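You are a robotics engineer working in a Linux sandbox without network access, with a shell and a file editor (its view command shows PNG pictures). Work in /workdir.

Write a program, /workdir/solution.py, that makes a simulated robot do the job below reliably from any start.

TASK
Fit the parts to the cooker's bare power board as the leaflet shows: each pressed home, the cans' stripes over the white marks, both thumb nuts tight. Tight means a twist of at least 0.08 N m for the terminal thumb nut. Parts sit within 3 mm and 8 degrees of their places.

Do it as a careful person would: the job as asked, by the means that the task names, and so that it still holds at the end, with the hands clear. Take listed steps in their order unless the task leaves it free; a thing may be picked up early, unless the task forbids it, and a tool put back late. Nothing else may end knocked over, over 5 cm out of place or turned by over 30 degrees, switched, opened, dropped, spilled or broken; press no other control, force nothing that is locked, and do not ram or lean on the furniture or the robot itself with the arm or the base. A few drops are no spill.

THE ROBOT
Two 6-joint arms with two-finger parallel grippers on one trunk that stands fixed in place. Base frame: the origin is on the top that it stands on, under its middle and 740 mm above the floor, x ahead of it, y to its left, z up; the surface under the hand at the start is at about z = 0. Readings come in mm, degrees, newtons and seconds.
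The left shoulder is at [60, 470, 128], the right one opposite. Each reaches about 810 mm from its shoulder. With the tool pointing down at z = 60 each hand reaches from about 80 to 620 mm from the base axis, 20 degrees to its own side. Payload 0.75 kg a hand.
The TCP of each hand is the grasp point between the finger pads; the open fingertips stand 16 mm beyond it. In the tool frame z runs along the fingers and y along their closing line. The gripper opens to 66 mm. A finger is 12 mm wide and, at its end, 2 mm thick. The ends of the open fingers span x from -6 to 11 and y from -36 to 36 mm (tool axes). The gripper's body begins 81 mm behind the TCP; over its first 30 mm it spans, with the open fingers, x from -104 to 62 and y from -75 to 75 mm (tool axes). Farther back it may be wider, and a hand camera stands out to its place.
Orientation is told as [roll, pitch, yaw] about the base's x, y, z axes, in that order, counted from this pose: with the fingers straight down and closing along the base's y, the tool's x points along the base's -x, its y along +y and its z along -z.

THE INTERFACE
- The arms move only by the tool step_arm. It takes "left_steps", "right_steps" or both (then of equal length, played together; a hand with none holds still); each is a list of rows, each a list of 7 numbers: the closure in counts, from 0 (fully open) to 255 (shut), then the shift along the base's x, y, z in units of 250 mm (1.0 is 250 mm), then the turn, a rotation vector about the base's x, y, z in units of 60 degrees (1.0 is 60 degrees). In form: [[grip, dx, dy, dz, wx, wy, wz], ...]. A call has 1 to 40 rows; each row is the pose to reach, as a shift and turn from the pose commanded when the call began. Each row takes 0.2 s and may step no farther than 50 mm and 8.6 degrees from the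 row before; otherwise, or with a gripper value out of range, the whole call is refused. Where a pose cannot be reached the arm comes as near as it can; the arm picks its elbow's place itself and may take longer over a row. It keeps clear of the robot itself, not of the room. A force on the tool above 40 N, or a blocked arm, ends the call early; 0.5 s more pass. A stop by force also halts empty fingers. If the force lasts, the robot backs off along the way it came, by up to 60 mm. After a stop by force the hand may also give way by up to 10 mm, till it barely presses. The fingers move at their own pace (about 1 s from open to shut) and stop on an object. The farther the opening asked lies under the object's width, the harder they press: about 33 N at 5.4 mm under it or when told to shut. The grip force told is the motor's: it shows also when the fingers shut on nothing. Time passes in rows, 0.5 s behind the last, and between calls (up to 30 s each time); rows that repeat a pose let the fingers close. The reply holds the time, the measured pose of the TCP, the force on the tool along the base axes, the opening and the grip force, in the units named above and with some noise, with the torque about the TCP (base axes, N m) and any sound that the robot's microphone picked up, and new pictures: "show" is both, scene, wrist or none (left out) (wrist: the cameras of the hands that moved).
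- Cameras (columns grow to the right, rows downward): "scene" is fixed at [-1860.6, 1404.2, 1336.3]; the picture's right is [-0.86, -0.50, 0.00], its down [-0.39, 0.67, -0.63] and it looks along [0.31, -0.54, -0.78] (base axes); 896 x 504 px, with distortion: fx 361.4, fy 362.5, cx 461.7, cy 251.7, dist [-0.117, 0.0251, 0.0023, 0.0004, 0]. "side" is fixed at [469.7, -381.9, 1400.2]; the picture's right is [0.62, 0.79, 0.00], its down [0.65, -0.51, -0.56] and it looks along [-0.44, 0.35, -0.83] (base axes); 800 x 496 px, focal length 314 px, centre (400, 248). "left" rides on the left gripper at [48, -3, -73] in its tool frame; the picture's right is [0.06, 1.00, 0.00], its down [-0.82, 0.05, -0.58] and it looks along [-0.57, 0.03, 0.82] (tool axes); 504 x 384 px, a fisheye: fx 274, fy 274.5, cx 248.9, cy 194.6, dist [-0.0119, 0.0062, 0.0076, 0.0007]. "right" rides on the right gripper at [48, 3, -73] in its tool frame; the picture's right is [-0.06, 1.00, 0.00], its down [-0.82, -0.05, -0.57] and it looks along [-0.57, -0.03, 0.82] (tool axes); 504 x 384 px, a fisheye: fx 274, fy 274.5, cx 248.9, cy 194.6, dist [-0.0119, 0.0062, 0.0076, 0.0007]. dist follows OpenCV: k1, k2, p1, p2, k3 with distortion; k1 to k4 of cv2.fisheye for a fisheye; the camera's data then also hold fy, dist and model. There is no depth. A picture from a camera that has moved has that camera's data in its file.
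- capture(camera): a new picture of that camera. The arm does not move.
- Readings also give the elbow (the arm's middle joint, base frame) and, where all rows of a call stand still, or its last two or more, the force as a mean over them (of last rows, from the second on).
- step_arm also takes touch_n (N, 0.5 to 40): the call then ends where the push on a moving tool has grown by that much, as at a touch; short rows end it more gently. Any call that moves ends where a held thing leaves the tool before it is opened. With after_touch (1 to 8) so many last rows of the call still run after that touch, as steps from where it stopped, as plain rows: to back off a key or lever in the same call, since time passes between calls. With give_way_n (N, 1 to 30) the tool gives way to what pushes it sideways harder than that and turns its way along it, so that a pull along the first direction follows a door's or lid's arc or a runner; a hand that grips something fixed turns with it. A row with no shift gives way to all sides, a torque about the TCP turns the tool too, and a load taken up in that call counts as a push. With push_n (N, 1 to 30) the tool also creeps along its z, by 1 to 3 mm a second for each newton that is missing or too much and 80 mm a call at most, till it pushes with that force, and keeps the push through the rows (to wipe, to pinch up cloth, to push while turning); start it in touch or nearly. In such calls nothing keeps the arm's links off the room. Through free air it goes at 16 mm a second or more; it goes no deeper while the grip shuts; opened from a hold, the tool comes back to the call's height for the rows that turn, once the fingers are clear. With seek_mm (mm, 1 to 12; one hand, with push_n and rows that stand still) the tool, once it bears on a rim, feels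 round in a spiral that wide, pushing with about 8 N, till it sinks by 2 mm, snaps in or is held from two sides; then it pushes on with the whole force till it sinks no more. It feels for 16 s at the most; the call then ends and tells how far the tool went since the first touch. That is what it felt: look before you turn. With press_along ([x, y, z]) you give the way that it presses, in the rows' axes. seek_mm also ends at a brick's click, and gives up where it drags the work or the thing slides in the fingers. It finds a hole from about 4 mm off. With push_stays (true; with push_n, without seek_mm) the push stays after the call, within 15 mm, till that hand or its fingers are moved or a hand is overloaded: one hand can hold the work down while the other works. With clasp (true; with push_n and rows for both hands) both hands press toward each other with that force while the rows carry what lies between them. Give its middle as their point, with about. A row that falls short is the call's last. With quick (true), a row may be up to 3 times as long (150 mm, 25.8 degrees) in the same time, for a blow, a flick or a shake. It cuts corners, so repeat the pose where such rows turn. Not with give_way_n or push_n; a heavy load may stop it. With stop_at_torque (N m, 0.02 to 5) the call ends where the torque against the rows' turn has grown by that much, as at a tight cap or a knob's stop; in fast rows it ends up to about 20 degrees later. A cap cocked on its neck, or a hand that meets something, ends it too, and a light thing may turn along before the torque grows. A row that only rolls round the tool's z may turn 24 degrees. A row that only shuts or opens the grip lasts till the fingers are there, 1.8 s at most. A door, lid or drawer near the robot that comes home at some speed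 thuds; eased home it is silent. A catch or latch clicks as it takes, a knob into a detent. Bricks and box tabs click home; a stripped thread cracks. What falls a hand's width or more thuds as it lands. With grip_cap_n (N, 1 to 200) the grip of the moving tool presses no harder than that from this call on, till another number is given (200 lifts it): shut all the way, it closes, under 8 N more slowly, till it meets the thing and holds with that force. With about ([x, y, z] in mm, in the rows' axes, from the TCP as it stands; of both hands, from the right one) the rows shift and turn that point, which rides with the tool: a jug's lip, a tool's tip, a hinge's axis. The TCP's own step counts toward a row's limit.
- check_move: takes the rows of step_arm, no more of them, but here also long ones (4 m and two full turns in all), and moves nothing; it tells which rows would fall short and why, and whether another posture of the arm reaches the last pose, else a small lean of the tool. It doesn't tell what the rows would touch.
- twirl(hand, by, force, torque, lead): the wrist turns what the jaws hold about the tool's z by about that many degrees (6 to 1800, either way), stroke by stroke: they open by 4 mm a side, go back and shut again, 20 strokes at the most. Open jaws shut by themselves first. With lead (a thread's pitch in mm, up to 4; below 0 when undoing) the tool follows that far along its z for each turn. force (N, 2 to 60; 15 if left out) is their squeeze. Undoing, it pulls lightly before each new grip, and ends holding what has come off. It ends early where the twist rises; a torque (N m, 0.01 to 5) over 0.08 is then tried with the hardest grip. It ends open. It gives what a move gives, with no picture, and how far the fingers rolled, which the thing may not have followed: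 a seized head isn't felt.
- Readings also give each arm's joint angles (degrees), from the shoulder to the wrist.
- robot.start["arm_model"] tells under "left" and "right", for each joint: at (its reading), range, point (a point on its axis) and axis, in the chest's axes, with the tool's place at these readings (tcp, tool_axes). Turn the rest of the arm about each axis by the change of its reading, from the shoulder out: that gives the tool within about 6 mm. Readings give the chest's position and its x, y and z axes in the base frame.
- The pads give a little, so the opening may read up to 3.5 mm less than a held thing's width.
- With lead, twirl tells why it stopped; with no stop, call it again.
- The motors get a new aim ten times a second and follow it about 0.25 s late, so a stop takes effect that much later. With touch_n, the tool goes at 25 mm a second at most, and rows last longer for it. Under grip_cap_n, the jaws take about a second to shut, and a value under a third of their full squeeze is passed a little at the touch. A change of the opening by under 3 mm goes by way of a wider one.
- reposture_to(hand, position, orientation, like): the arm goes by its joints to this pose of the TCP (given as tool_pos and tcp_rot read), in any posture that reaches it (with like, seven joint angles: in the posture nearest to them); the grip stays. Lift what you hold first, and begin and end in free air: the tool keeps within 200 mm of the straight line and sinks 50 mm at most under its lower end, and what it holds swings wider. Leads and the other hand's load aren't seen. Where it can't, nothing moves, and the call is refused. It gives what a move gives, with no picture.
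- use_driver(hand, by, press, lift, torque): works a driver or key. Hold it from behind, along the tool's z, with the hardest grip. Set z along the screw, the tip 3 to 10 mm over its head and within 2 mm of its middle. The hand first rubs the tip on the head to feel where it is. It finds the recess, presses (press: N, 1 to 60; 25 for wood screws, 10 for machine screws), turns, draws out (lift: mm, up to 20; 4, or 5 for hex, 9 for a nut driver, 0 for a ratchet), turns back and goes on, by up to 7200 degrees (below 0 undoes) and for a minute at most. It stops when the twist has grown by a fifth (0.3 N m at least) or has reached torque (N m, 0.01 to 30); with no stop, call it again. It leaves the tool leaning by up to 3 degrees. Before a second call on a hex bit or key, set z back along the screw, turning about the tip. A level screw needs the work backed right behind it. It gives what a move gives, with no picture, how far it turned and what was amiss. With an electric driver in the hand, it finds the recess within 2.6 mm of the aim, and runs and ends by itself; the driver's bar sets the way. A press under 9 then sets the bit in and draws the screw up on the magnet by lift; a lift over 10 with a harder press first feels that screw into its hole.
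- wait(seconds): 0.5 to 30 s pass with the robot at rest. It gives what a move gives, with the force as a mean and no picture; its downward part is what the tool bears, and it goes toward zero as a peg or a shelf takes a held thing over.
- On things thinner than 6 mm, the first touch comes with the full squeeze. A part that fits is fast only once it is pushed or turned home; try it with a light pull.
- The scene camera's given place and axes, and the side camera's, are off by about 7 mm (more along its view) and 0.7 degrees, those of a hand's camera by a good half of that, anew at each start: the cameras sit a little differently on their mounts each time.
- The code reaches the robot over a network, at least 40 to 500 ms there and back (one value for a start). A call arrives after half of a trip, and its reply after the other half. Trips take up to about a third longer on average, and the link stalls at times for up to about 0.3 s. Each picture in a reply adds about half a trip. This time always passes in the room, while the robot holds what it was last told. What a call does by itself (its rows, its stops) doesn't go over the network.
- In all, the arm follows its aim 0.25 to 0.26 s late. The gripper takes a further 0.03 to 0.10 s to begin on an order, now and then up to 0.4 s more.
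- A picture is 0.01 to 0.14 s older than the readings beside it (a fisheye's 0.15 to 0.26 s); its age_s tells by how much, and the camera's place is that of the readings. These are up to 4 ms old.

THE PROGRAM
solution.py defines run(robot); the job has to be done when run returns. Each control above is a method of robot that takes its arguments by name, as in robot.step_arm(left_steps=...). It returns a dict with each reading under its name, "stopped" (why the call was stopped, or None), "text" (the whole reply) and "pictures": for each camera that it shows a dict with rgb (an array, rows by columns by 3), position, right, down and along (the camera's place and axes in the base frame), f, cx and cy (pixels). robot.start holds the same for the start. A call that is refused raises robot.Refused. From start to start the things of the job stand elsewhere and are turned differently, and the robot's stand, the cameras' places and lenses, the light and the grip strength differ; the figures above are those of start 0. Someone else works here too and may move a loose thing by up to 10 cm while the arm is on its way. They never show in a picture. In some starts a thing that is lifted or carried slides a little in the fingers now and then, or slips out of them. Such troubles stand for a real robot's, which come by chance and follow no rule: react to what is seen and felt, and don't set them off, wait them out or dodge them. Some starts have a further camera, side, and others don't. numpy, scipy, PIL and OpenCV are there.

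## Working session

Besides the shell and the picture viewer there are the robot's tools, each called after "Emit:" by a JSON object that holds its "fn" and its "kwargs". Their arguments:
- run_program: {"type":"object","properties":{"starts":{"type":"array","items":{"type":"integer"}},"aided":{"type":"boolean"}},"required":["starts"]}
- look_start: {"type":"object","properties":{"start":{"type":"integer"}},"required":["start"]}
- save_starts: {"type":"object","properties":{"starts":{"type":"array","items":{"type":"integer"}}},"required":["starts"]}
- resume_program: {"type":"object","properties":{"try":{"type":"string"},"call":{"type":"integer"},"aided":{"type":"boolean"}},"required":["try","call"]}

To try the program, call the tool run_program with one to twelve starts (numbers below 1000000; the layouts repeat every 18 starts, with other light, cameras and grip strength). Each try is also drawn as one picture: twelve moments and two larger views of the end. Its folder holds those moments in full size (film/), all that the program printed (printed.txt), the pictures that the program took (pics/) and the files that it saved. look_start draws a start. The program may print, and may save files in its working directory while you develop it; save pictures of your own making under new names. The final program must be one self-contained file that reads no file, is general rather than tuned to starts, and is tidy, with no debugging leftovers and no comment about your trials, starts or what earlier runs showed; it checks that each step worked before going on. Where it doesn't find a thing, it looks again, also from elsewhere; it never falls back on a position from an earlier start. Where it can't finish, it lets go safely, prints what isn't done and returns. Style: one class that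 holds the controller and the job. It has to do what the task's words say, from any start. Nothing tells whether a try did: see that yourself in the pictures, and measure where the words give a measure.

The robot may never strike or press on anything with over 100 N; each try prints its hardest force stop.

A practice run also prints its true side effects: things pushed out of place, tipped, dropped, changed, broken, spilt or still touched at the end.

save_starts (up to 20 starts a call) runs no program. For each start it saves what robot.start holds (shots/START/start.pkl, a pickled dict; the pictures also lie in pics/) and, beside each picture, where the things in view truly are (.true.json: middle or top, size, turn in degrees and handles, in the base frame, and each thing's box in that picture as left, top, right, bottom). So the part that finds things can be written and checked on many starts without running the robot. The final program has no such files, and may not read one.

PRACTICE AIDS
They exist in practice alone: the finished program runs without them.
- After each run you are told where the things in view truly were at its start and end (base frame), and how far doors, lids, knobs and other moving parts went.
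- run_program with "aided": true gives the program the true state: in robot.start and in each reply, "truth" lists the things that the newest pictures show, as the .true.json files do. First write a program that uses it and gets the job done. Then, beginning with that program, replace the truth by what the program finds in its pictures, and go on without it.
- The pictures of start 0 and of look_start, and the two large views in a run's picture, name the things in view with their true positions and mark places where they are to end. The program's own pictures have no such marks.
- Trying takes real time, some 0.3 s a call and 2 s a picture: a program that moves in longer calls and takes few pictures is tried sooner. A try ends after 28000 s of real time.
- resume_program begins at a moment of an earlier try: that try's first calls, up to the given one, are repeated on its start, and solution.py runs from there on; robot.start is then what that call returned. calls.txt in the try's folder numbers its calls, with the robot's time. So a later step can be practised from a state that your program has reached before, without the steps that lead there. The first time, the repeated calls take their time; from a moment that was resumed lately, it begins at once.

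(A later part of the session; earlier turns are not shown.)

```bash
cd /workdir; cat src/25_hand.py src/30_board.py
```

```text
# ------------------------------------------------- the hand and its obstacles

# Cross-sections of a finger in the tool's frame: z, x from and to, and y from and to, counted from its pad.
FINGER = np.array([(16, -1.5, 8.5, 0, 1.5), (11, -4, 10, 0, 4), (5, -7, 11.5, 0.5, 7.5), (-2, -10.5, 13, 1, 11),
                   (-10, -14, 16, 2, 15), (-20, -18, 19, 3, 20), (-32, -22, 23, 4, 24), (-45, -27, 30, 5, 26),
                   (-58, -25, 25, 5, 26), (-75, -24, 24, 3, 28)])
PAD = np.array([3.5, 0, 12.5])
# The hand's body as boxes, each from its lowest to its highest corner.
HAND_BODY = [((-38, -75, -115), (35, 75, -78)), ((-104, -28, -160), (-38, 28, -90)),
             ((32, -18, -100), (62, 18, -66)), ((-35, -35, -230), (35, 35, -115))]
FAR = 30.0


def box_points(low, high, spacing):
    """Points all over the surface of a box."""
    axes = [np.linspace(a, b, int(np.ceil((b - a) / spacing)) + 1) for a, b in zip(low, high)]
    points = np.stack(np.meshgrid(*axes), -1).reshape(-1, 3)
    return points[((points == low) | (points == high)).any(1)]


BODY_POINTS = np.vstack([box_points(low, high, 26) for low, high in HAND_BODY])


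def finger_points(opening):
    """Points on the fingers, by finger and cross-section."""
    return np.array([[[(x, side * (opening / 2 + y), z) for x in np.linspace(x0, x1, 4) for y in ys]
                      for z, x0, x1, *ys in FINGER] for side in (-1, 1)])


def hand_shape(opening, load=()):
    """Points on the hand and on what it holds, with the room that each point needs."""
    points = np.vstack([BODY_POINTS, finger_points(opening).reshape(-1, 3), np.reshape(load, (-1, 3))])
    return Record(points=points, room=np.clip(-points[:, Z] / 20, 0, 4))


def free_pixels(view, opening):
    """Which pixels of a hand's picture are not hidden by its own fingers."""
    free = np.zeros(view.rgb.shape[:2], np.uint8)
    cv2.circle(free, view.lens.centre.astype(int).tolist(), 292, 1, -1)
    for finger in to_pixels(view.lens, apply(inverse(view.mount), finger_points(opening))):
        for pair in zip(finger, finger[1:]):
            cv2.fillConvexPoly(free, cv2.convexHull(np.vstack(pair).round().astype(np.int32)), 0)
    return cv2.erode(free, np.ones((7, 7)), borderValue=0)


def block(frame, low, high, *paints):
    """A box between two corners in a frame, and the paints that it may show; any, if none is named."""
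    points = box_points(low, high, 150)
    corners = apply(frame, points)
    return Record(into=inverse(frame @ pose(EYE, np.add(low, high) / 2)), half=np.subtract(high, low) / 2,
                  low=corners.min(0), high=corners.max(0), corners=corners, top=corners[points[:, Z] == high[Z]],
                  paints=sum(1 << PAINT[name] for name in set(paints or PAINTS)))


def box_distance(offsets, half):
    outside = abs(offsets) - half
    return norm(np.maximum(outside, 0)) + np.minimum(outside.max(-1), 0)


def distances(points, blocks):
    """From each point to the nearest obstacle, up to FAR; negative inside one."""
    flat = points.reshape(-1, 3)
    order = np.argsort(flat[:, Z])
    x, y, z = flat[order].T.copy()
    nearest = np.full(len(flat), FAR)
    lows, highs = np.reshape([(b.low, b.high) for b in blocks], (-1, 2, 3)).swapaxes(0, 1)
    close = ((lows - FAR < flat.max(0, initial=-1e9)) & (highs + FAR > flat.min(0, initial=1e9))).all(1)
    for b in compress(blocks, close):
        end = np.searchsorted(z, b.high[Z] + FAR)
        near = order[:end][(x[:end] > b.low[X] - FAR) & (x[:end] < b.high[X] + FAR)
                           & (y[:end] > b.low[Y] - FAR) & (y[:end] < b.high[Y] + FAR)]
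        nearest[near] = np.minimum(nearest[near], box_distance(apply(b.into, flat[near]), b.half))
    return nearest.reshape(points.shape[:-1])


def clearance(tools, shape, blocks):
    """The room that the hand has at each of some tool poses."""
    return (distances(apply(tools, shape.points), blocks) - shape.room).min(-1)


def hand_blocks(tool, opening):
    fingers = finger_points(opening)
    pieces = np.concatenate([fingers[:, 1:], fingers[:, :-1]], 2).reshape(-1, 2 * fingers.shape[2], 3)
    return [block(tool, low, high) for low, high in HAND_BODY + list(zip(pieces.min(1), pieces.max(1)))]


def back_blocks(plank, leaflet, half_width):
    """The wall behind the bench and the leaflet that leans before it."""
    return [block(plank, (-750, 370, 0), (750, 520, 750)), block(leaflet, (-half_width, 60, 0), (half_width, 195, 60)),
            block(leaflet @ pose(turn(X, 54)), (-half_width, 0, -1), (half_width, 330, 0)),
            block(leaflet @ pose(turn(X, 54)), (-half_width, 60, -80), (half_width, 330, 0))]


def plank_blocks(plank):
    blocks = [block(plank, (-300, -145, 0), (300, 135, PLANK_Z), 'wood')]
    blocks += [block(plank, (x - 61, -110, 10), (x + 61, 110, FOAM_Z), 'foam') for x in (-207.5, 207.5)]
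    blocks += [block(plank, (x - 10, y - 4, 10), (x + 10, y + 4, 32), 'wood', 'white') for x, y in STANDS]
    return blocks + [block(plank, (x - 3, y - 6, 10), (x + 3, y + 6, 25), 'wood', 'metal') for x, y in FUSE_RESTS]


def board_blocks(board):
    blocks = [block(board, (-118, -83, 10), (118, 83, 18), 'slate', 'black')]
    blocks += [block(board, (-105, -70, 16), (105, 70, BOARD_Z), 'board', 'yellow', 'brass', 'white')]
    blocks += [block(board, (x - 6, y - 7, 16), (x + 6, y + 7, 45)) for x in (-106, 106) for y in (-63, 63)]
    blocks += [block(board, (x - 6.5, y - 6.5, 40), (x + 6.5, y + 6.5, POST_Z)) for x, y in POSTS]
    blocks += [block(board, (x - 2.5, y - 2.5, 50), (x + 2.5, y + 2.5, STUD_Z)) for x, y in POSTS]
    return blocks + [block(board, (x - 3, y - 5, 40), (x + 3, y + 5, 55)) for x, y in FUSE_CLIPS]


# --------------------------------------------------------- finding the board

PRINT_HALF, PRINT_GRID = np.array([110, 75]), 0.5
LANDMARKS = np.array([(x + dx, y + dy, BOARD_Z) for kind in KINDS.values() if kind.pins
                      for x, y in kind.places for dx, dy in (kind.pins[0], kind.pins[-1])])


def blur(image, sigma):
    return cv2.GaussianBlur(np.float32(image), (0, 0), sigma)


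def grid(half, step, z=0.0):
    """Points of a level rectangle around the origin; its rows run along x."""
    x, y = np.meshgrid(*(np.arange(-h, h + step / 2, step) for h in half))
    return np.stack([x, y, np.full(x.shape, z)], -1)


def board_print():
    """The dark outlines and holes that are printed on the bare board."""
    points = grid(PRINT_HALF, PRINT_GRID)[..., :2]
    ink = np.zeros(points.shape[:2])
    for kind in KINDS.values():
        for place in kind.places * bool(kind.pins):
            offset, half = points - place, np.minimum(kind.size[:2], (99, 30)) / 2 + 0.85
            line = norm(offset) - half[X] if kind.round else (abs(offset) - half).max(-1)
            ink += np.exp(-line ** 2 / 0.5) * ('can' not in kind.name or abs(bearing(offset)) < 130)
            ink += sum(2 * np.exp(-norm(offset - pin) ** 2 / 0.8) for pin in kind.pins)
    return blur(ink, 1)


PRINT = board_print()


def ink_seen(view, points):
    """How much darker than their surroundings points look, and whether they are in sight."""
    green = view.rgb[..., 1]
    ink = np.clip(1 - green / (cv2.medianBlur(green, 11) + 1.0), 0, 0.3)
    seen = sample(np.float32(np.dstack([ink * view.free, view.free])), project(view, points))
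    return seen[..., 0], seen[..., 1]


def board_guesses(view, board, reach, swing):
    """Poses within reach and swing of the given one at which the board's print may lie."""
    def strokes(image):
        image = blur(image, 1) - blur(image, 3)
        return image / np.sqrt(blur(image ** 2, 8) + 0.1 * np.mean(image ** 2) + 1e-9)

    plan, _ = ink_seen(view, apply(board, grid(PRINT_HALF + reach, 2 * PRINT_GRID, BOARD_Z)))
    plan, wanted = strokes(blur(plan, 1)), strokes(blur(PRINT, 2)[::2, ::2])
    middle, guesses = PRINT_HALF + reach, []
    for yaw, scale in product(np.arange(-swing, swing + 1, 2.0), (0.88, 0.92, 0.96, 1, 1.04, 1.08, 1.13)):
        warped = cv2.warpAffine(plan, cv2.getRotationMatrix2D(middle.tolist(), yaw, scale), plan.shape[::-1])
        _, score, _, corner = cv2.minMaxLoc(cv2.matchTemplate(warped, wanted, cv2.TM_CCORR))
        T = board @ pose(turn(Z, yaw)) @ shift(*(np.array(corner) - reach) / scale, BOARD_Z)
        T[:3, 3] += (T[:3, 3] - view.pose[:3, 3]) * (scale - 1)
        guesses.append((score, T @ shift(z=-BOARD_Z)))
    return [T for _, T in sorted(guesses, key=lambda guess: -guess[0])[:3]]


def match_print(view, board, reach):
    """The landmarks whose surroundings are found within reach of their place, and their pixels."""
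    plan, seen = ink_seen(view, apply(board, grid(PRINT_HALF + reach, PRINT_GRID, BOARD_Z)))
    plan, margin, size = blur(plan, 1), int(reach / PRINT_GRID), 45
    marks, spots = [], []
    for mark in LANDMARKS:
        col, line = np.round((mark[:2] + PRINT_HALF) / PRINT_GRID).astype(int) - size // 2
        window = np.s_[line:line + size + 2 * margin, col:col + size + 2 * margin]
        if seen[window][margin:-margin, margin:-margin].mean() < 0.9:
            continue
        fit = cv2.matchTemplate(plan[window], PRINT[line:line + size, col:col + size], cv2.TM_CCOEFF_NORMED)
        _, best, _, (c, r) = cv2.minMaxLoc(fit)
        if best > 0.35 and 0 < min(c, r) and max(c, r) < 2 * margin:
            peak = [c + summit(*fit[r, c - 1:c + 2]) - margin, r + summit(*fit[r - 1:r + 2, c]) - margin, 0]
            marks.append(mark)
            spots.append(mark + np.array(peak) * PRINT_GRID)
    return np.reshape(marks, (-1, 3)), project(view, apply(board, np.reshape(spots, (-1, 3))))


def summit(before, at, after):
    """Offset of the top of a parabola through three values."""
    return (after - before) / (2 * np.maximum(2 * at - before - after, 1e-9))


def find_landmarks(view, board, reaches):
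    """The landmarks in a picture that agree on one pose of the board, and their pixels."""
    for reach in reaches:
        marks, pixels = match_print(view, board, reach)
        if len(marks) < 6:
            break

        def misfit(x):
            return np.r_[(project(view, apply(board @ pose(spin(x[3:]), x[:3]), marks)) - pixels).ravel(), x / 30]
        x = least_squares(misfit, np.zeros(6), 8, 0.5)
        board = board @ pose(spin(x[3:]), x[:3])
        agree = norm(project(view, apply(board, marks)) - pixels) < 0.6
        marks, pixels = marks[agree], pixels[agree]
    return marks, pixels, board


def least_squares(misfit, x, rounds, soft=2.0):
    """Gauss-Newton steps, in which misfits beyond soft count for less."""
    for _ in range(rounds):
        r = misfit(x)
        J = np.array([misfit(x + step) - r for step in np.eye(len(x)) * 0.01]).T / 0.01
        weighted = J.T / np.sqrt(1 + (r / soft) ** 2)
        x = x - np.linalg.solve(weighted @ J, weighted @ r)
    return x
```

```bash
cd /workdir; cat src/35_parts.py src/40_grasps.py
```

```text
# --------------------------------------------------------- finding the parts

MAT_COLOUR = np.array([120, 150, 123])
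GROUNDS = ('mat', 'wood', 'foam', 'board', 'slate')
IN_SHADE = 1 << PAINT['brown'] | 1 << PAINT['black']
SHADES = 40
SHADE_OF = np.round((np.sqrt(np.arange(256) + 20) - 20 ** 0.5) / (275 ** 0.5 - 20 ** 0.5) * (SHADES - 1)).astype(int)
ATTITUDES = Rotation.random(700, random_state=0).as_matrix()
HALF_TURNS = Rotation.create_group('D2').as_matrix()
SWIVELS = np.vstack([turn(axis, np.arange(30, 360, 30)) for axis in (X, Y, Z)])
ROLLS = np.vstack([turn(X, flip) @ turn(Z, np.arange(0, 360, 15)) for flip in (0, 180)])


def palette(gain):
    """For each colour, the log-likelihood of each paint, in a camera with this gain."""
    random, count, tables = np.random.default_rng(0), 30000, []
    for name, (colour, darkest, brightest, gloss) in PAINTS.items():
        shade = random.uniform(darkest, brightest, (count, 1))
        tint = np.exp(random.normal(0, 1, (count, 3)) * (0.015 + 0.05 * np.maximum(1 - shade, 0)))
        sheen = gloss * random.random((count, 1)) ** 2.5 * np.ones(3)
        if name not in GROUNDS:
            sheen[::3] = random.choice([PAINTS[ground][0] for ground in GROUNDS[:3]], count // 3)
            sheen[::3] *= random.uniform(0.08, 0.35, (count // 3, 1))
        rgb = np.hypot(colour * shade * tint, sheen) * gain
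        counts, _ = np.histogramdd(SHADE_OF[np.minimum(rgb, 255).astype(int)], [np.arange(SHADES + 1)] * 3)
        tables.append(np.log(ndimage.gaussian_filter(counts / count, 0.7, mode='nearest') + 3e-6))
    return np.float32(np.stack(tables, -1))


def on_patch(patch, points):
    seen = points @ patch.matrix[:, :3].T + patch.matrix[:, 3]
    return seen[..., :2] / seen[..., 2:]


def draw_hull(canvas, patch, points, value):
    pixels = on_patch(patch, points[(points - patch.eye) @ patch.axes[:, Z] > 15])
    if len(pixels) > 2:
        cv2.fillConvexPoly(canvas, cv2.convexHull(np.int32(pixels.round())), value)


def striped(image, period):
    """From 0 to 1: how strongly an image shows stripes that are at most so many pixels apart."""
    disc = cv2.getStructuringElement(cv2.MORPH_ELLIPSE, (2 * int(period / 2) + 1,) * 2)
    ripple = cv2.morphologyEx(image, cv2.MORPH_CLOSE, disc) - cv2.morphologyEx(image, cv2.MORPH_OPEN, disc)
    return np.clip(cv2.morphologyEx(ripple, cv2.MORPH_OPEN, disc) / 4 - 0.15, 0, 1)


def patch_of(view, centre, reach, scenery, coarseness=1.0):
    """A flat picture of the surroundings of a point, and how much each paint stands out from the scenery in it."""
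    eye = view.pose[:3, 3]
    along = unit(centre - eye)
    right = unit(np.cross(view.pose[:3, Y], along))
    patch = Record(eye=eye, axes=np.c_[right, np.cross(along, right), along], distance=norm(centre - eye))
    focal = view.lens.focal[0] / coarseness
    patch.step = patch.distance / focal
    half = int(reach / patch.step)
    patch.matrix = np.array([[focal, 0, half], [0, focal, half], [0, 0, 1]]) @ inverse(pose(patch.axes, eye))[:3]
    pixels = project(view, apply(pose(patch.axes, centre), grid((half, half), 1) * patch.step))
    rgb, patch.free = sample(view.rgb, pixels), sample(view.free, pixels)
    shades = SHADE_OF[rgb]
    patch.free[[0, -1]] = patch.free[:, [0, -1]] = 0
    patch.image = blur(shades, 0.6)
    expected = np.full(patch.free.shape, -1, np.int32)
    for thing in scenery:
        there, nearer = box_distance(apply(thing.into, [centre, centre - 10 * along]), thing.half)
        behind = nearer > there or thing.high[Z] < max(centre[Z], FOAM_Z + 3)
        draw_hull(expected, patch, thing.corners, int(behind) * (thing.paints | IN_SHADE))
        draw_hull(expected, patch, thing.top, int(behind) * thing.paints)
    patch.free &= cv2.erode(np.uint8(expected != 0), np.ones((5, 5)))
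    likely = view.arm.palette[shades[..., 0], shades[..., 1], shades[..., 2]].transpose(2, 0, 1)
    light = rgb.sum(2, np.float32)
    for paint in (PAINT[name] for name in GROUNDS[:3]):
        bare = (expected == 1 << paint) & (patch.free > 0) & (likely[paint] > -9)
        if bare.sum() > 50:
            likely[paint] -= np.clip((0.6 - light / np.median(light[bare])) / 0.05, 0, 4)
    slack = np.ones((2 * int(1.5 / patch.step + 1) + 1,) * 2)
    possible = np.array([cv2.dilate(np.uint8(expected >> paint & 1), slack) for paint in PAINT.values()])
    evidence = np.clip((likely - (likely - 4 + 4 * possible).max(0) - 0.15) / 3, -1, 1)
    metal, stripes = np.maximum(evidence[PAINT['metal']], -0.7) / 2, striped(patch.image[..., 1], 6 / patch.step)
    evidence[PAINT['metal']], evidence[PAINT['fins']] = metal - stripes / 2, (metal + stripes) / 2
    patch.evidence = evidence * patch.free
    return patch


def cover(patches, skin, poses):
    """For each pose, the area (mm2) in which a part so posed explains the colours better than the scenery does."""
    total = 0
    telling = np.float32(np.clip(2 * poses[:, Z, :3] @ unit(skin.normals).T - 0.5, 0.1 + 0.9 * (skin.paints != PAINT['metal']), 1))
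    for patch in patches:
        M, eyes = np.float32(patch.matrix @ poses), np.float32(apply(inverse(poses), [patch.eye])[:, 0])
        u, v, depth = (M[..., :3] @ skin.points.T + M[..., 3:]).swapaxes(0, 1)
        u, v = (np.clip(w / depth + 0.5, 0, len(patch.free) - 1).astype(np.int32) for w in (u, v))
        facing = np.maximum(eyes @ skin.normals.T - (skin.points * skin.normals).sum(1), 0)
        total += (telling * facing / (depth * depth * depth) * patch.evidence[skin.paints, v, u]).sum(1) * patch.distance ** 2
    return total / len(patches)


def centred(kind, R, middle):
    return pose(R, middle - R @ kind.middle)


def middle_of(kind, T):
    return apply(T, [kind.middle])[..., 0, :]


def rough_poses(patches, kind, middle, count):
    """Unlike poses near a point that explain the colours well, the best first, and their scores."""
    random = np.random.default_rng(0)

    def improve(poses, strides):
        for stride in strides:
            noise = random.normal(0, stride, (len(poses), 14, 6)) * (np.arange(14) > 0)[:, None]
            R = spin(noise[..., 3:].reshape(-1, 3) * 70 / kind.radius).reshape(-1, 14, 3, 3) @ poses[:, None, :3, :3]
            trials = centred(kind, R, middle_of(kind, poses)[:, None] + noise[..., :3])
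            scores = cover(patches, kind.skins[0], trials.reshape(-1, 4, 4)).reshape(-1, 14)
            poses = trials[range(len(poses)), scores.argmax(1)]
        order = np.argsort(-scores.max(1))
        return poses[order], scores.max(1)[order]

    for wanted, strides in ((4, (4, 4, 3, 2, 1.5)), (count, (2, 2, 1.5, 1.2, 1, 0.7, 0.5))):
        poses, chosen = centred(kind, ATTITUDES[:60 * wanted], middle), []
        scores = cover(patches, kind.skins[0], poses)
        for _ in range(wanted):
            chosen.append(poses[scores.argmax()])
            scores[(poses[:, :3, :3] * chosen[-1][:3, :3]).sum((1, 2)) > 2.6] = -np.inf
        poses, scores = improve(np.array(chosen), strides)
        middle = middle_of(kind, poses[0])
    return poses, scores


def strokes_seen(patch, kind, T):
    """Which strokes of a part's outline show in a patch."""
    outline = kind.outline
    sight = unit(apply(inverse(T), [patch.eye]) - outline.points)
    a, b = (outline.normals * sight[:, None]).sum(2).T
    seen = (a * b < 0) | outline.sharp & (np.maximum(a, b) >= 0)
    origins = outline.points + 0.15 * unit(outline.normals.sum(1))
    seen[seen] = np.isinf(cast(kind.solids, origins[seen], sight[seen])[0])
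    return np.flatnonzero(seen)


def trace(patch, kind, T, seen, reach):
    """Looks within reach (mm) to both sides of each stroke for its edge or wire."""
    points, wire = apply(T, kind.outline.points[seen]), kind.outline.wire[seen]
    pin = wire & (kind.outline.points[seen, Z] < 0)
    pixels, reach = on_patch(patch, points), max(reach, 1.3 * patch.step)
    ways = on_patch(patch, points + kind.outline.ways[seen] @ T[:3, :3].T) - pixels
    across = unit(ways)[:, ::-1] * (1, -1)
    steps = np.arange(-int(3 * reach / patch.step) - 6, int(3 * reach / patch.step) + 7) / 2
    profile = sample(patch.image, pixels[:, None] + across[:, None] * steps[:, None])
    before, after = profile[:, 5:-5] - profile[:, :-10], profile[:, 5:-5] - profile[:, 10:]
    ridge = np.maximum(norm(before + after) - norm(before - after), 0) / 2 * (pin[:, None] | (before[..., 1] > 0))
    strength = np.where(wire[:, None], ridge, norm(profile[:, 7:-3] - profile[:, 3:-7]))
    offsets = steps[6:-6] * patch.step
    peak = (strength[:, 1:-1] >= strength[:, :-2]) & (strength[:, 1:-1] >= strength[:, 2:])
    merit = peak * (1 - 1 / (1 + (strength[:, 1:-1] / 2.2) ** 2)) * np.exp(-(offsets / reach) ** 2)
    index, best = np.arange(len(seen)), merit.argmax(1)
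    nudge = np.clip(summit(*(strength[index, best + i] for i in range(3))), -0.5, 0.5)
    return Record(points=points, offsets=offsets[best] + nudge * patch.step / 2, merit=merit[index, best],
                  across=across, spots=pixels * patch.step, pin=pin,
                  lengths=norm(ways) * patch.step * sample(patch.free, pixels), whole=norm(ways).sum() * patch.step)


def doubt_of(along, about, frame=EYE):
    """The covariance of a pose that may be off by so much along and about the axes of a frame."""
    axes = np.kron(np.eye(2), frame[:3, :3]) * np.r_[along * np.ones(3), about * np.ones(3)]
    return axes @ axes.T


def refine(patches, kind, T, doubt=doubt_of(30, 90), reaches=(2.5, 2.5, 1.5, 1.5, 0.8, 0.8)):
    """Moves a pose, as far as the doubt about it allows, until the outline lies on the edges."""
    moved, prior = np.zeros(6), np.linalg.inv(doubt)
    for index, reach in enumerate(reaches):
        if index % 3 == 0:
            seen = [strokes_seen(patch, kind, T) for patch in patches]
        middle, A, b = middle_of(kind, T), prior + np.diag([1, 1, 1, 0.02, 0.02, 0.02]), -prior @ moved
        for patch, strokes in zip(patches, seen):
            found = trace(patch, kind, T, strokes, reach)
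            sight = (found.points - patch.eye) @ patch.axes
            across = np.c_[found.across, -(found.across * sight[:, :2]).sum(1) / sight[:, Z]] @ patch.axes.T
            J = np.hstack([across, np.radians(np.cross(found.points - middle, across))])
            weighted = J.T * found.lengths * found.merit
            A, b = A + weighted @ J, b + weighted @ found.offsets
        step = np.linalg.solve(A, b)
        T, moved = centred(kind, spin(step[3:]) @ T[:3, :3], middle + step[:3]), moved + step
    return T


def crowding(found):
    """For each stroke, how many lines of the outline run together there in the picture."""
    sideways, lengthwise = found.across @ found.spots.T, found.across @ (found.spots[:, ::-1] * (1, -1)).T
    apart = (sideways - sideways.diagonal()[:, None]) ** 2 + (lengthwise - lengthwise.diagonal()[:, None]) ** 2 / 16
    return np.maximum(np.exp(-apart) * (found.across @ found.across.T) ** 2 @ found.lengths / 7, 1)


def likeness(patches, kind, T):
    """A score for how well a pose explains the colours, the edges and the pins; and the share of its outline that is found."""
    found = [trace(patch, kind, T, strokes_seen(patch, kind, T), 0.8) for patch in patches]
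    lengths = np.concatenate([each.lengths / crowding(each) for each in found]) / len(patches)
    merit, pin = (np.concatenate([getattr(each, name) for each in found]) for name in ('merit', 'pin'))
    score = cover(patches, kind.skins[1], T[None])[0] / 4 + lengths @ np.where(pin, 5 * (merit - 0.15), merit - 0.3)
    return score, lengths @ merit / max(lengths.sum(), 0.5 * np.mean([each.whole for each in found]))


def in_foam(T):
    return T[Z, Z] > 0.97 and abs(T[Z, 3] - FOAM_Z) < 3.5


def unrest(kind, T, scenery):
    """A penalty for a pose in which a part floats, or sinks into the scenery."""
    if kind.rests or T[Z, Z] > 0.95 and T[Z, 3] > kind.seat - 3:
        return 0
    points = kind.points[kind.points[:, Z] >= 0] if in_foam(T) else kind.points
    return 3 * np.clip(abs(distances(apply(T, points), scenery).min()) - 2, 0, 8)


def same_way(kind, A, B):
    """Whether two poses of a part differ by little more than its symmetry."""
    R = A[:3, :3].T @ B[:3, :3]
    return R[Z, Z] > 0.9 and (abs(R[X, X]) if kind.either_way else R[X, X]) > 0.9


def gap(kind, A, B):
    """How far apart the middles of two poses of a part are, and the angle between the poses."""
    return norm(middle_of(kind, A) - middle_of(kind, B)), norm(spin_vector(A[..., :3, :3] @ B[:3, :3].T))


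def best_pose(patches, kind, starts, penalty=lambda T: 0):
    """The pose that fits best, sought from some starts; its score; and its lead over all unlike poses."""
    def ranked(poses):
        return sorted(((T, likeness(patches, kind, T)[0] - penalty(T)) for T in poses), key=lambda fit: -fit[1])

    def twins(T, turns):
        return centred(kind, T[:3, :3] @ turns, middle_of(kind, T))

    def polished(poses):
        rough = ranked(refine(patches, kind, T, reaches=(3, 2, 1.2)) for T in poses)
        return ranked(refine(patches, kind, T) for T, _ in rough[:6])

    random, fits, scores = np.random.default_rng(0), polished(starts), [-np.inf] * 2
    while fits[0][1] > scores[-2] + 2 and len(scores) < 9:
        T, score = fits[0]
        scores.append(score)
        trials = twins(T, np.vstack([random.choice(SWIVELS, 16, False), spin(random.normal(0, 150 / kind.radius, (20, 3)))]))
        trials[:, :3, 3] += random.normal(0, 1, (len(trials), 3)) * random.uniform(0, 3, (len(trials), 1))
        alike = ranked(twins(T, ROLLS if kind.round else HALF_TURNS))[:4]
        fits = sorted(fits + polished(trials) + polished(twin for twin, _ in alike), key=lambda fit: -fit[1])
    alike = ranked(twins(fits[0][0], ROLLS if kind.round else HALF_TURNS))
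    T, score = alike[0]
    return T, score, score - max(s for other, s in fits + alike if not same_way(kind, T, other))


def plan_view(views, points, scenery):
    """For each paint, how much it stands out at some points in the views, the steep views counting most."""
    total, weights = 0, 0.02
    for view in views:
        centre = on_level(view, view.lens.centre * (1, 0.8), BOARD_Z + 5)
        patch = patch_of(view, centre, 1.2 * norm(centre - view.pose[:3, 3]), scenery, 2)
        sight = unit(points - patch.eye)
        ahead = sight @ patch.axes[:, Z] > 0.4
        pixels = np.where(ahead[..., None], on_patch(patch, points), 0)
        weight = sample(patch.free, pixels) * sight[..., Z] ** 6
        total += weight * np.array([sample(np.maximum(evidence, 0), pixels) for evidence in patch.evidence])
        weights += weight
    return total / weights


def best_views(views, spot, count):
    """The views that show a spot best."""
    def merit(view):
        around = spot + grid((12, 12), 6)
        return sample(view.free, project(view, around)).mean() ** 2 / norm(view.pose[:3, 3] - spot)
    return [view for view in sorted(views, key=merit, reverse=True)[:count] if merit(view) > 0.0005]


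def find_leaflet(views, plank):
    """The pose of the leaflet's front edge: where, behind the plank, no view shows the mat."""
    points, mat = apply(plank @ shift(y=220), grid((400, 90), 1)), -0.01
    for view in views:
        shades = SHADE_OF[view.rgb]
        seen = np.float32(view.arm.palette[shades[..., 0], shades[..., 1], shades[..., 2]].argmax(2) == PAINT['mat'])
        mat = np.maximum(mat, sample(cv2.medianBlur(seen, 5) * view.free, project(view, points)))
    wanted = np.ones((50, 451), np.float32)
    wanted[15:, 15:-15] = -0.5
    fits = []
    for yaw in np.arange(-6, 6.5, 0.5):
        turned = cv2.warpAffine(mat, cv2.getRotationMatrix2D((400, 90), yaw, 1), mat.shape[::-1], borderMode=cv2.BORDER_REPLICATE)
        _, score, _, (x, y) = cv2.minMaxLoc(cv2.matchTemplate(turned, wanted, cv2.TM_CCORR))
        fits.append((score, plank @ pose(turn(Z, yaw), (0, 220, 0)) @ shift(x - 175, y - 79)))
    return max(fits, key=lambda fit: fit[0])[1]


# -------------------------------------------------------------------- grasps

GRASP = [('pose', float, (4, 4)), ('width', float), ('square', bool), ('cost', float)]
HAND_OVER_COST = 10.0
# Ways in which a part may have slid between the pads; the first is none.
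SLIPS = np.array([shift(*PAD) @ pose(turn(Y, tilt), (0.8 * way, 0, 0.6 * way)) @ shift(*-PAD)
                  for tilt in (0, -14, 14) for way in (0, -3, 3, -6, 6)])
MEETINGS = np.vstack([pose(Rotation.random(2500, random_state=1).as_matrix(), p)
                      for p in product((200, 270), (-90, 0, 90), (160, 210))])


def hand_distance(points, opening):
    """How far points, given in a tool's frame, lie outside that hand."""
    x, y, z = np.moveaxis(points, -1, 0)
    x0, x1, y0, y1 = (np.interp(z, FINGER[::-1, 0], FINGER[::-1, i]) for i in range(1, 5))
    beyond_pad = abs(y) - opening / 2
    outside = np.stack([np.maximum(x0 - x, x - x1), np.maximum(y0 - beyond_pad, beyond_pad - y1), abs(z + 30) - 46], -1)
    nearest = norm(np.maximum(outside, 0)) + np.minimum(outside.max(-1), 0)
    behind = z < -40
    for low, high in HAND_BODY:
        outside = box_distance(points[behind] - np.add(low, high) / 2, np.subtract(high, low) / 2) - 5
        nearest[behind] = np.minimum(nearest[behind], outside)
    return nearest


def grasps_of(kind):
    """All grasps of a kind of part: the tool's pose in the part's frame, the width, and whether it is a square one."""
    found = []
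    for each in kind.grips:
        for yaw, tilt in product({None: range(0, 360, 15), X: (90, 270)}.get(each.axis, (0, 180)), range(0, 360, 15)):
            R = turn(X, 90 * (each.axis == Z)) @ turn(Z, yaw) @ turn(Y, tilt) @ DOWN
            found += [(pose(R, pad - R @ PAD), each.width, yaw % 45 == 0 and tilt % 45 == 0, 0) for pad in each.pads]
    grasps = np.rec.fromrecords(found, GRASP)
    room = hand_distance(apply(inverse(grasps.pose), kind.points), grasps.width[:, None] + 1).min(1)
    return grasps[room > 0]


def depth_of(kind, grasp):
    """How far the fingertips pass a part's nearest point on their way to a grasp."""
    return FINGER[0, 0] - apply(inverse(grasp.pose), kind.points)[:, Z].min()


def between_pads(kind, seen, before):
    """A part's pose in a tool's frame as seen from outside, put midway between the pads as it was before."""
    return shift(y=(middle_of(kind, before) - middle_of(kind, seen))[Y]) @ seen


def cheapest(grasps, costs, count):
    """The grasps of least cost, with their costs; those much like a cheaper one come last."""
    grasps = grasps[np.isfinite(costs)].copy()
    grasps.cost = costs[np.isfinite(costs)]
    chosen, handicap = [], grasps.cost.copy()
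    for _ in range(min(count, len(grasps))):
        chosen.append(handicap.argmin())
        handicap += 0.7 * ((grasps.pose[:, :3, :3] * grasps.pose[chosen[-1], :3, :3]).sum((1, 2)) > 2.8)
        handicap[chosen[-1]] = np.inf
    return grasps[chosen]


def tightness(room, least, ample):
    """The cost of having only so much room."""
    return np.where(room > least, 8 * np.clip((ample - room) / (ample - least), 0, 1) ** 2, np.inf)


def tilt_of(tools):
    """How many degrees the fingers point off straight down."""
    return np.degrees(np.arccos(np.clip(-tools[..., Z, Z], -1, 1)))


def room_to_grip(tools, openings, blocks):
    """The room of an open hand at tool poses and on its way to them; far from the fingertips, room counts for less."""
    room = np.full(len(tools), FAR)
    for opening, back in product(np.unique(openings), (0, 3, 8, 20, 35)):
        these, shape = (openings == opening) & (room > -5), hand_shape(opening)
        gaps = distances(apply(tools[these] @ shift(z=-back), shape.points), blocks)
        room[these] = np.minimum(room[these], (gaps / (1 + shape.room) ** np.sign(gaps)).min(-1))
    return room


def posture_costs(arm, tools, lift):
    """The cost of reaching tool poses, the stretch before them and the one above them."""
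    q = backward(arm, np.array([tools, tools @ shift(z=-35), shift(z=lift) @ tools]))
    reached = within_limits(q, 2).all(0) & (abs(q - q[0]).max((0, 2)) < 35)
    return np.where(reached, 2 * ~within_limits(q, 10).all(0) + (q[0, :, 3] / 60) ** 2 + 2 * (q[0, :, 2] > 152), np.inf)


def hand_over_costs(givers, takers):
    """For each pair of grasps of one part, the cost of passing it from the first to the second."""
    between = (inverse(givers.pose)[:, None] @ takers.pose).reshape(-1, 4, 4)
    widths = np.array(list(product(givers.width, takers.width))).reshape(-1, 2)
    room = np.where(between[:, Z, Z] < 0.15, FAR, -1.0)
    for back, stride, (moving, T) in product((0, 12), (5, 1), ((1, between), (0, inverse(between)))):
        for width in np.unique(widths[:, moving]):
            these = np.flatnonzero((widths[:, moving] == width) & (room > 0.3))
            points = np.vstack([BODY_POINTS[::4], finger_points(width + 6)[:, :, (0, 1, 6, 7)].reshape(-1, 3)]
                               + [finger_points(width)[:, :4].reshape(-1, 3)] * (back == 0))
            gaps = hand_distance(apply(T[these], points[::stride] - (0, 0, back)), widths[these, 1 - moving, None])
            room[these] = np.minimum(room[these], gaps.min(1))
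    costs = HAND_OVER_COST + tightness(room, 0.3, 4) + 4 * np.maximum(-between[:, Z, Z] - 0.6, 0)
    return costs.reshape(len(givers), len(takers))
```

```bash
cd /workdir; cat src/50_control.py
```

```text
# ------------------------------------------------------------------- the job

ERROR_SPREAD = np.r_[[2.0] * 6, [4.0] * 3, [0.3] * 3, 0.03, 0.03, 0.15, 0.15]
DROOP = np.array([0, 0.195, 0.1, 0.5, 0.5, 0])
COMPLIANCE = np.array([0.2, 0.19, 0.12, 0.8, 0.8, 0.8])
FRICTION = np.array([0.1, 1.0, 0.35, 0.15, 0.12, 0.18])
# Turns of the first three joints that take the hand up, or away from the trunk.
LIFTS = [-np.r_[lift, 0, 0, 0] for lift in ((0, 0, 0), (0, 4, 0), (0, 10, 0), (0, 2, 14), (8, 8, 0), (0, 20, 0), (0, 12, 22), (0, 32, 0))]


def true_joints(arm, q, errors):
    """Where the joints are when they read q: offsets, and sag under the arm's weight."""
    return q + errors[:6] + weight_torques(arm, q) * np.r_[0, errors[12:], 0]


def camera_mount(arm, errors):
    return pose(spin(errors[9:12]) @ arm.mount[:3, :3], arm.mount[:3, 3] + errors[6:9])


class BoardFitter:
    """Controls the two arms and fits the parts with them."""

    def __init__(self, robot):
        self.robot = robot
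        self.reply = robot.start
        self.arms = [self.new_arm('left', 1), self.new_arm('right', -1)]
        self.board = self.plank = self.leaflet = None
        self.parts = [Record(kind=kind, place=shift(*place, kind.seat), pose=None, holder=None, fitted=False, mistakes=[], failures=[],
                             bounds=(kind.low, kind.high)) for kind in KINDS.values() for place in kind.places]
        self.sightings = []
        self.sounds = ''

    def new_arm(self, name, side):
        picture = self.reply['pictures'][name]
        chest = np.round(self.reply['chest position'])
        arm = Record(name=name, side=side, sense=np.array([-side, 1, 1, -side, 1, -side]),
                     shoulder=chest + (60, side * 470, 0), errors=np.zeros(16), aim=None, grip=0, held=None, palette=None,
                     lens=Record(focal=np.array([picture['f'], picture['fy']]), dist=picture['dist'],
                                 centre=np.array([picture['cx'], picture['cy']])))
        axes = np.array([picture['right'], picture['down'], picture['along']]).T
        arm.mount = pose(spin(spin_vector(self.read_pose(arm)[:3, :3].T @ axes)), (48, -3 * side, -73))
        return arm

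    def other(self, arm):
        return self.arms[arm is self.arms[0]]

    # ---- readings

    def read(self, arm, name):
        return np.array(self.reply[f'{arm.name}_{name}'], float)

    def read_joints(self, arm):
        return np.delete(self.read(arm, 'joint angles'), 2)

    def read_pose(self, arm):
        R = Rotation.from_euler('xyz', self.read(arm, 'tcp_rot'), degrees=True).as_matrix()
        return pose(R @ DOWN, self.read(arm, 'tool_pos'))

    def fine_joints(self, arm):
        """The joints' readings, with their rounding undone by the reading of the tool's pose."""
        q, read = self.read_joints(arm), self.read_pose(arm)
        T = forward(arm, q)
        J = jacobian(arm, q, T[:3, 3])
        miss = np.r_[read[:3, 3] - T[:3, 3], spin_vector(read[:3, :3] @ T[:3, :3].T)]
        weight = np.array([0.15, 0.15, 0.15, 1, 1, 1])
        return q + np.linalg.solve(J.T * weight @ J + np.eye(6), J.T * weight @ miss)

    def joints(self, arm):
        return true_joints(arm, self.fine_joints(arm), arm.errors)

    def tool(self, arm):
        return forward(arm, self.joints(arm))

    # ---- motion

    def call(self, control, **arguments):
        self.reply = getattr(self.robot, control)(**arguments)
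        self.sounds += str(self.reply.get('heard') or '')
        return self.reply

    def to_reading(self, arm, q):
        return 2 * q - true_joints(arm, q, arm.errors)

    def resync(self, arm, aim=None):
        """Commands a posture outright, after which the commanded pose is known again."""
        arm.aim = self.fine_joints(arm) if aim is None else aim
        T = forward(arm, arm.aim)
        angles = Rotation.from_matrix(T[:3, :3] @ DOWN).as_euler('xyz', degrees=True)
        return self.call('reposture_to', hand=arm.name, position=T[:3, 3].tolist(), orientation=angles.tolist(),
                         like=np.insert(arm.aim, 2, 0).tolist())

    def play(self, arm, aims, pace=45, show='none', **options):
        """Commands postures in turn, at pace mm a row.  Tells whether the arm went all the way."""
        path = [arm.aim]
        for aim in aims:
            trial = forward(arm, np.linspace(path[-1], aim, 9))
            stride = norm(np.diff(trial[:, :3, 3], axis=0)).max() / pace
            swing = norm(spin_vector(trial[1:, :3, :3] @ trial[:-1, :3, :3].swapaxes(1, 2))).max() / 8
            path += list(np.linspace(path[-1], aim, int(8 * max(stride, swing)) + 2)[1:])
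        path = np.array(path[1:])
        while len(path):
            start, poses = forward(arm, arm.aim), forward(arm, path[:40])
            swings = spin_vector(poses[:, :3, :3] @ start[:3, :3].T)
            count = 1 + np.cumprod(norm(np.diff(swings, axis=0)) < 8.5).sum()
            rows = np.c_[np.full(len(poses), arm.grip), (poses[:, :3, 3] - start[:3, 3]) / 250, swings / 60]
            arm.aim, path = path[count - 1], path[count:]
            self.call('step_arm', **{f'{arm.name}_steps': rows[:count].tolist()}, show='none' if len(path) else show, **options)
            if self.reply['stopped'] or 'out of reach' in self.reply['text']:
                for each in self.arms:
                    self.relax(each)
                return False
            self.check_hold(arm)
        return True

    def relax(self, arm):
        """Lets the arm rest where it is."""
        self.resync(arm, self.rest_aim(arm, self.joints(arm)))
        self.check_hold(arm)

    def rest_aim(self, arm, q):
        """The command under which the arm rests at the true posture q, with no friction at work."""
        return self.to_reading(arm, q) - DROOP * weight_torques(arm, q)

    def move(self, arm, path, rest=True, **options):
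        """Follows true postures, leading each joint by its friction."""
        path = np.vstack([self.joints(arm), path])
        aims = list(self.rest_aim(arm, path[1:]) + FRICTION * np.clip(np.diff(path, axis=0) / 0.15, -1, 1))
        return self.play(arm, aims + [aims[-1], aims[-1], self.rest_aim(arm, path[-1])] * rest, **options)

    def settle(self, arm, q, tolerance=0.6, weights=(1, 1, 0.5)):
        """Works the joints through their friction until the fingertips rest where q has them."""
        J = jacobian(arm, q, apply(forward(arm, q), [(0, 0, 22)])[0]) * np.r_[weights, 0.5, 0.5, 0.5][:, None]
        rest, learnt = self.rest_aim(arm, q), np.zeros((2, 6))
        for attempt in range(8):
            miss = q - self.joints(arm)
            if norm(J @ miss) < tolerance + 0.12 * attempt:
                return True
            effect = norm(J.T) * abs(miss)
            way, active = (miss > 0).astype(int), effect > 0.45 * effect.max()
            push = rest + active * (np.sign(miss) * FRICTION + learnt[way, range(6)])
            if not self.play(arm, [push, push, push, rest]):
                break
            learnt[way, range(6)] += 0.6 * active * (q - self.joints(arm))
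            learnt = np.clip(learnt, -0.5, 0.5)
        return False

    def set_opening(self, arm, opening, **options):
        arm.grip = int(np.clip(round(255 * (1 - opening / 66)), 0, 255))
        self.play(arm, [arm.aim], **options)
        return float(self.read(arm, 'opening'))

    def scenery(self, *ignored):
        """The bench and all that is known to stand on it."""
        base = np.eye(4)
        blocks = [block(base, (-300, -750, -99), (750, 750, 0), 'mat')]
        blocks += [block(base, (-300, y, 0), (750, y + 150, 750)) for y in (-765, 615)]
        blocks += [block(base, (-50, -50, 0), (50, 50, 45)), block(base, (-11, -11, 0), (11, 11, 900))]
        blocks += [block(base, a.shoulder + (-200, -106, -130), a.shoulder + (106, 106, -106)) for a in self.arms]
        blocks += [block(base, a.shoulder + (-70, -70, -130), a.shoulder + (70, 70, 40)) for a in self.arms]
        if self.board is None:
            return blocks + [block(base, (0, -420, 0), (520, 420, 90)), block(base, (480, -750, 0), (750, 750, 750))]
        if self.leaflet is None:
            return blocks + [block(self.board, (-420, -220, 0), (420, 220, 65)), *back_blocks(self.board, self.board @ shift(y=185), 310)]
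        blocks += back_blocks(self.plank, self.leaflet, 212) + plank_blocks(self.plank) + board_blocks(self.board)
        return blocks + [block(part.pose, *part.bounds, *part.kind.paints) for part in self.parts
                         if part.pose is not None and not part.holder and not any(part is other for other in ignored)]

    def obstacles(self, arm, *ignored):
        """What the arm's hand has to keep clear of."""
        other = self.other(arm)
        blocks = self.scenery(*ignored) + hand_blocks(self.tool(other), self.read(other, 'opening'))
        blocks.append(block(links(other, self.joints(other))[2], (0, -25, -25), (FOREARM, 25, 25)))
        if other.held and not any(other.held is part for part in ignored):
            blocks.append(block(self.tool(other) @ other.held.in_hand, other.held.kind.low, other.held.kind.high))
        return blocks

    def shape(self, arm, opening=None):
        part = arm.held
        load = apply(part.in_hand, box_points(part.kind.low, part.kind.high, 10)) if part else ()
        return hand_shape(self.read(arm, 'opening') if opening is None else opening, load)

    def route(self, arm, q):
        """Postures that lead to q over whatever is in the way; None if there is no such way."""
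        start, shape, blocks = self.joints(arm), self.shape(arm), self.obstacles(arm)
        ends = forward(arm, np.array([start, q]))
        room_at_ends, best = clearance(ends, shape, blocks), (-12, None)
        for lifts in sorted(product(LIFTS, LIFTS), key=lambda lifts: np.abs(lifts).sum()):
            corners = [start, start + lifts[0], q + lifts[1], q]
            path = np.vstack([np.linspace(a, b, 1 + int(abs((b - a) / (2, 2, 2, 4, 4, 8)).max()))
                              for a, b in zip(corners, corners[1:])])
            if within_limits(path, -8).all():
                tools = forward(arm, path)
                gone = norm(tools[:, None, :3, 3] - ends[:, :3, 3])
                wanted, room = np.minimum(20, (room_at_ends - 2 + gone / 5).min(1)), clearance(tools, shape, blocks)
                if (room - wanted).min() > best[0] and (room > np.minimum(wanted, 6)).all():
                    best = (room - wanted).min(), [b for a, b in zip(corners, corners[1:]) if (a != b).any()]
                if best[0] > 0:
                    break
        return best[1]

    def travel(self, arm, q, **options):
        """Goes to a posture through free air.  Tells whether it got there."""
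        path = self.route(arm, q)
        return path is not None and self.move(arm, path, **options)

    def go(self, arm, tool, **options):
        q = backward(arm, tool)
        if not (within_limits(q, -6) and self.travel(arm, q, **options)):
            raise RuntimeError(f'the {arm.name} hand did not get to {tool[:3, 3].round()}')

    def park(self, arm):
        q = backward(arm, pose(turn(Z, -10 * arm.side) @ DOWN, arm.shoulder + (275, -50 * arm.side, 80)))
        if abs(q - self.joints(arm))[:5].max() > 5:
            self.travel(arm, np.r_[q[:5], self.joints(arm)[5] / 2])

    def slide(self, arm, tool, **options):
        """Moves the tool in a straight line."""
        return self.move(arm, self.line(arm, self.joints(arm), tool), **options)

    def creep(self, arm, tool, tolerance=0.6):
        """Moves the tool slowly and exactly to a pose close by.  Tells how far off it stays."""
        path = self.line(arm, self.joints(arm), tool)
        if self.move(arm, path, pace=7):
            self.settle(arm, path[-1], tolerance)
        return norm(apply(self.tool(arm), [PAD]) - apply(tool, [PAD]))[0]

    def line(self, arm, q, tool):
        """Postures along a straight line from the posture q to a tool pose, as far as the arm reaches."""
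        start = forward(arm, q)
        way, swing = tool[:3, 3] - start[:3, 3], spin_vector(tool[:3, :3] @ start[:3, :3].T)
        shares = np.linspace(0, 1, 2 + int(norm(way) / 15))[:, None]
        path = backward(arm, pose(spin(swing * shares) @ start[:3, :3], start[:3, 3] + way * shares))
        count = np.cumprod(within_limits(path[1:], -6) & (abs(np.diff(path, axis=0)).max(1) < 30)).sum()
        return path[1:1 + count] if count else q[None]

    # ---- seeing

    def viewpoints(self, arm, R, target, distance, ahead=15, aside=0):
        """Tool poses, turned as R, from which the camera has a target so many degrees off the fingers' line."""
        ray = (turn(Y, -ahead) @ turn(X, aside))[:, Z]
        return pose(R, target - R @ (ray * distance + arm.mount[:3, 3]))

    def look_from(self, arm, tools, room=12):
        """Takes a picture from the first of some tool poses that the arm can take."""
        q = backward(arm, tools)
        good = within_limits(q) & (clearance(tools, self.shape(arm), self.obstacles(arm)) > room)
        if good.any() and self.travel(arm, q[good.argmax()], show='wrist'):
            return self.view(arm)
        return None

    def calibrate(self, arm):
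        """Looks at the board from many sides, to learn where it and the arm truly are."""
        self.park(self.other(arm))
        for x, y in ((260, 0), (200, 60), (320, -60), (320, 60), (200, -60), (260, 140), (260, -140), (380, 0)):
            spot = np.array([x, y, BOARD_Z]) if self.board is None else apply(self.board, [(-y, x - 260, BOARD_Z)])[0]
            view = self.look_from(arm, self.viewpoints(arm, turn(X, -arm.side * np.arange(10, 50, 10)) @ DOWN, spot, 220))
            if view and self.sight_board(view):
                break
        else:
            raise RuntimeError('the board was not found')
        for roll, pitch, lean in ((30, -10, 15), (0, 0, -10), (-70, -10, 20), (-125, -20, -5), (-40, -35, -20),
                                  (40, -35, 25), (130, -15, -10), (80, 12, -25), (20, 5, 25), (-50, 5, -25), (-110, 0, 0)):
            spot = apply(self.board, [(-15 * arm.side, -5, BOARD_Z)])[0]
            R = (turn(Z, bearing(spot - arm.shoulder)) @ turn(Y, pitch - np.arange(0, 30, 5))
                 @ turn(X, lean * arm.side) @ turn(Z, roll * arm.side) @ DOWN)
            view = self.look_from(arm, np.vstack([self.viewpoints(arm, R, spot, d) for d in (150, 170, 190, 220)]), 25)
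            if view:
                self.sight_board(view)
        if sum(s.arm is arm for s in self.sightings) < 7:
            raise RuntimeError(f'the {arm.name} camera does not make out the board')

    def view(self, arm):
        """The picture that the arm's camera shows now."""
        if arm.name not in self.reply['pictures']:
            self.play(arm, [arm.aim], show='wrist')
        view = Record(arm=arm, rgb=self.reply['pictures'][arm.name]['rgb'], lens=arm.lens, q=self.fine_joints(arm),
                      mount=camera_mount(arm, arm.errors))
        view.pose = self.tool(arm) @ view.mount
        view.free = free_pixels(view, self.read(arm, 'opening'))
        return view

    def sight_board(self, view):
        """Finds the board's marks in a picture and improves the calibration by them."""
        if self.board is None:
            ahead = on_level(view, view.lens.centre * (1, 0.55), BOARD_Z) * (1, 1, 0)
            guesses = board_guesses(view, pose(turn(Z, -90), ahead), 110, 30)
        elif sum(s.arm is view.arm for s in self.sightings) < 4:
            guesses = board_guesses(view, self.board, 70, 14)
        else:
            guesses = [self.board]
        marks, pixels, board = max((find_landmarks(view, T, (5, 3, 1.5)) for T in guesses), key=lambda m: len(m[0]))
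        if len(marks) < (10 if len(guesses) > 1 else 7):
            return False
        if self.board is None:
            self.board = board
        self.sightings.append(Record(arm=view.arm, q=view.q, marks=marks, pixels=pixels))
        self.adjust()
        return True

    def adjust(self):
        """Fits the board's pose and both arms' errors to all sightings of the marks."""
        groups = []
        for arm in self.arms:
            own = [s for s in self.sightings if s.arm is arm]
            groups.append(own and Record(
                q=np.array([s.q for s in own]), index=np.repeat(range(len(own)), [len(s.marks) for s in own]),
                marks=np.vstack([s.marks for s in own]), pixels=np.vstack([s.pixels for s in own])))

        def misfit(x):
            board, errors = pose(turn(Z, x[3]), x[:3]), x[4:].reshape(2, -1)
            terms = [x[:4] / (1e3, 1e3, 0.5, 1e3), (errors / ERROR_SPREAD).ravel()]
            for arm, group, error in zip(self.arms, groups, errors):
                if group:
                    cameras = forward(arm, true_joints(arm, group.q, error)) @ camera_mount(arm, error)
                    points = apply((inverse(cameras) @ board)[group.index], group.marks[:, None])[:, 0]
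                    terms.append((to_pixels(arm.lens, points) - group.pixels).ravel() / 0.5)
            return np.concatenate(terms)

        x = np.r_[self.board[:3, 3], bearing(self.board[:, X]), self.arms[0].errors, self.arms[1].errors]
        x = least_squares(misfit, x, 4)
        self.board = pose(turn(Z, x[3]), x[:3])
        self.arms[0].errors, self.arms[1].errors = x[4:].reshape(2, -1)
        return np.sqrt(np.mean(misfit(x)[len(x):] ** 2)) * 0.5


    def survey_views(self, arm, variant=0):
        """Pictures of the arm's half of the bench."""
        self.park(self.other(arm))
        views = []
        for x, y in ((90, 290), (90, 110), (260, 90), (420, 90), (270, 260), (430, 280), (440, 450), (280, 450)):
            spot = (x, y * arm.side, 10) + turn(Z, 140 * variant)[:, X] * 35 * bool(variant)
            R = turn(Z, bearing(spot - arm.shoulder)) @ turn(Y, np.arange(15, -50, -8)) @ DOWN
            views.append(self.look_from(arm, self.viewpoints(arm, R, spot, 240)))
        return [view for view in views if view]

    def close_views(self, arm, target, radius, ignore=None, azimuths=(-60, 180, 60), slant=30):
        """Pictures of a spot from several sides."""
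        self.park(self.other(arm))
        heading, blocks = bearing(target - arm.shoulder), self.obstacles(arm)
        pitch, lean, roll = np.array(list(product((40, 25, 10, -5, -20, -35, -50), (-25, 0, 25), (-60, 0, 60)))).T
        R = turn(Z, heading) @ turn(Y, pitch) @ turn(X, lean) @ turn(Z, roll) @ DOWN
        framings = [(16, 0)] + [(10, -28), (10, 28), (28, 0)] * bool(radius < 30)
        tools = np.vstack([self.viewpoints(arm, R, target, distance + 1.3 * radius, *framing)
                           for framing in framings for distance in (100, 130, 180)])
        q = backward(arm, tools)
        good = within_limits(q, 3)
        good[good] = clearance(tools[good], self.shape(arm), blocks) > 12
        q, sight = q[good], apply(tools[good], [arm.mount[:3, 3]])[:, 0] - target
        ray = target + unit(sight)[:, None] * np.arange(radius + 4, 100, 5)[:, None]
        hidden = np.maximum(10 - distances(ray, self.obstacles(arm, ignore)).min(1), 0)
        views = []
        for azimuth in azimuths if good.any() else ():
            wanted = (turn(Z, heading + azimuth) @ turn(Y, slant))[:, Z]
            cost = (60 * norm(unit(sight) - wanted) + norm(sight) / 6 + 2 * hidden
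                    + abs(q - self.joints(arm)).max(1) / 12)
            if self.travel(arm, q[cost.argmin()], show='wrist'):
                views.append(self.view(arm))
        return views
```

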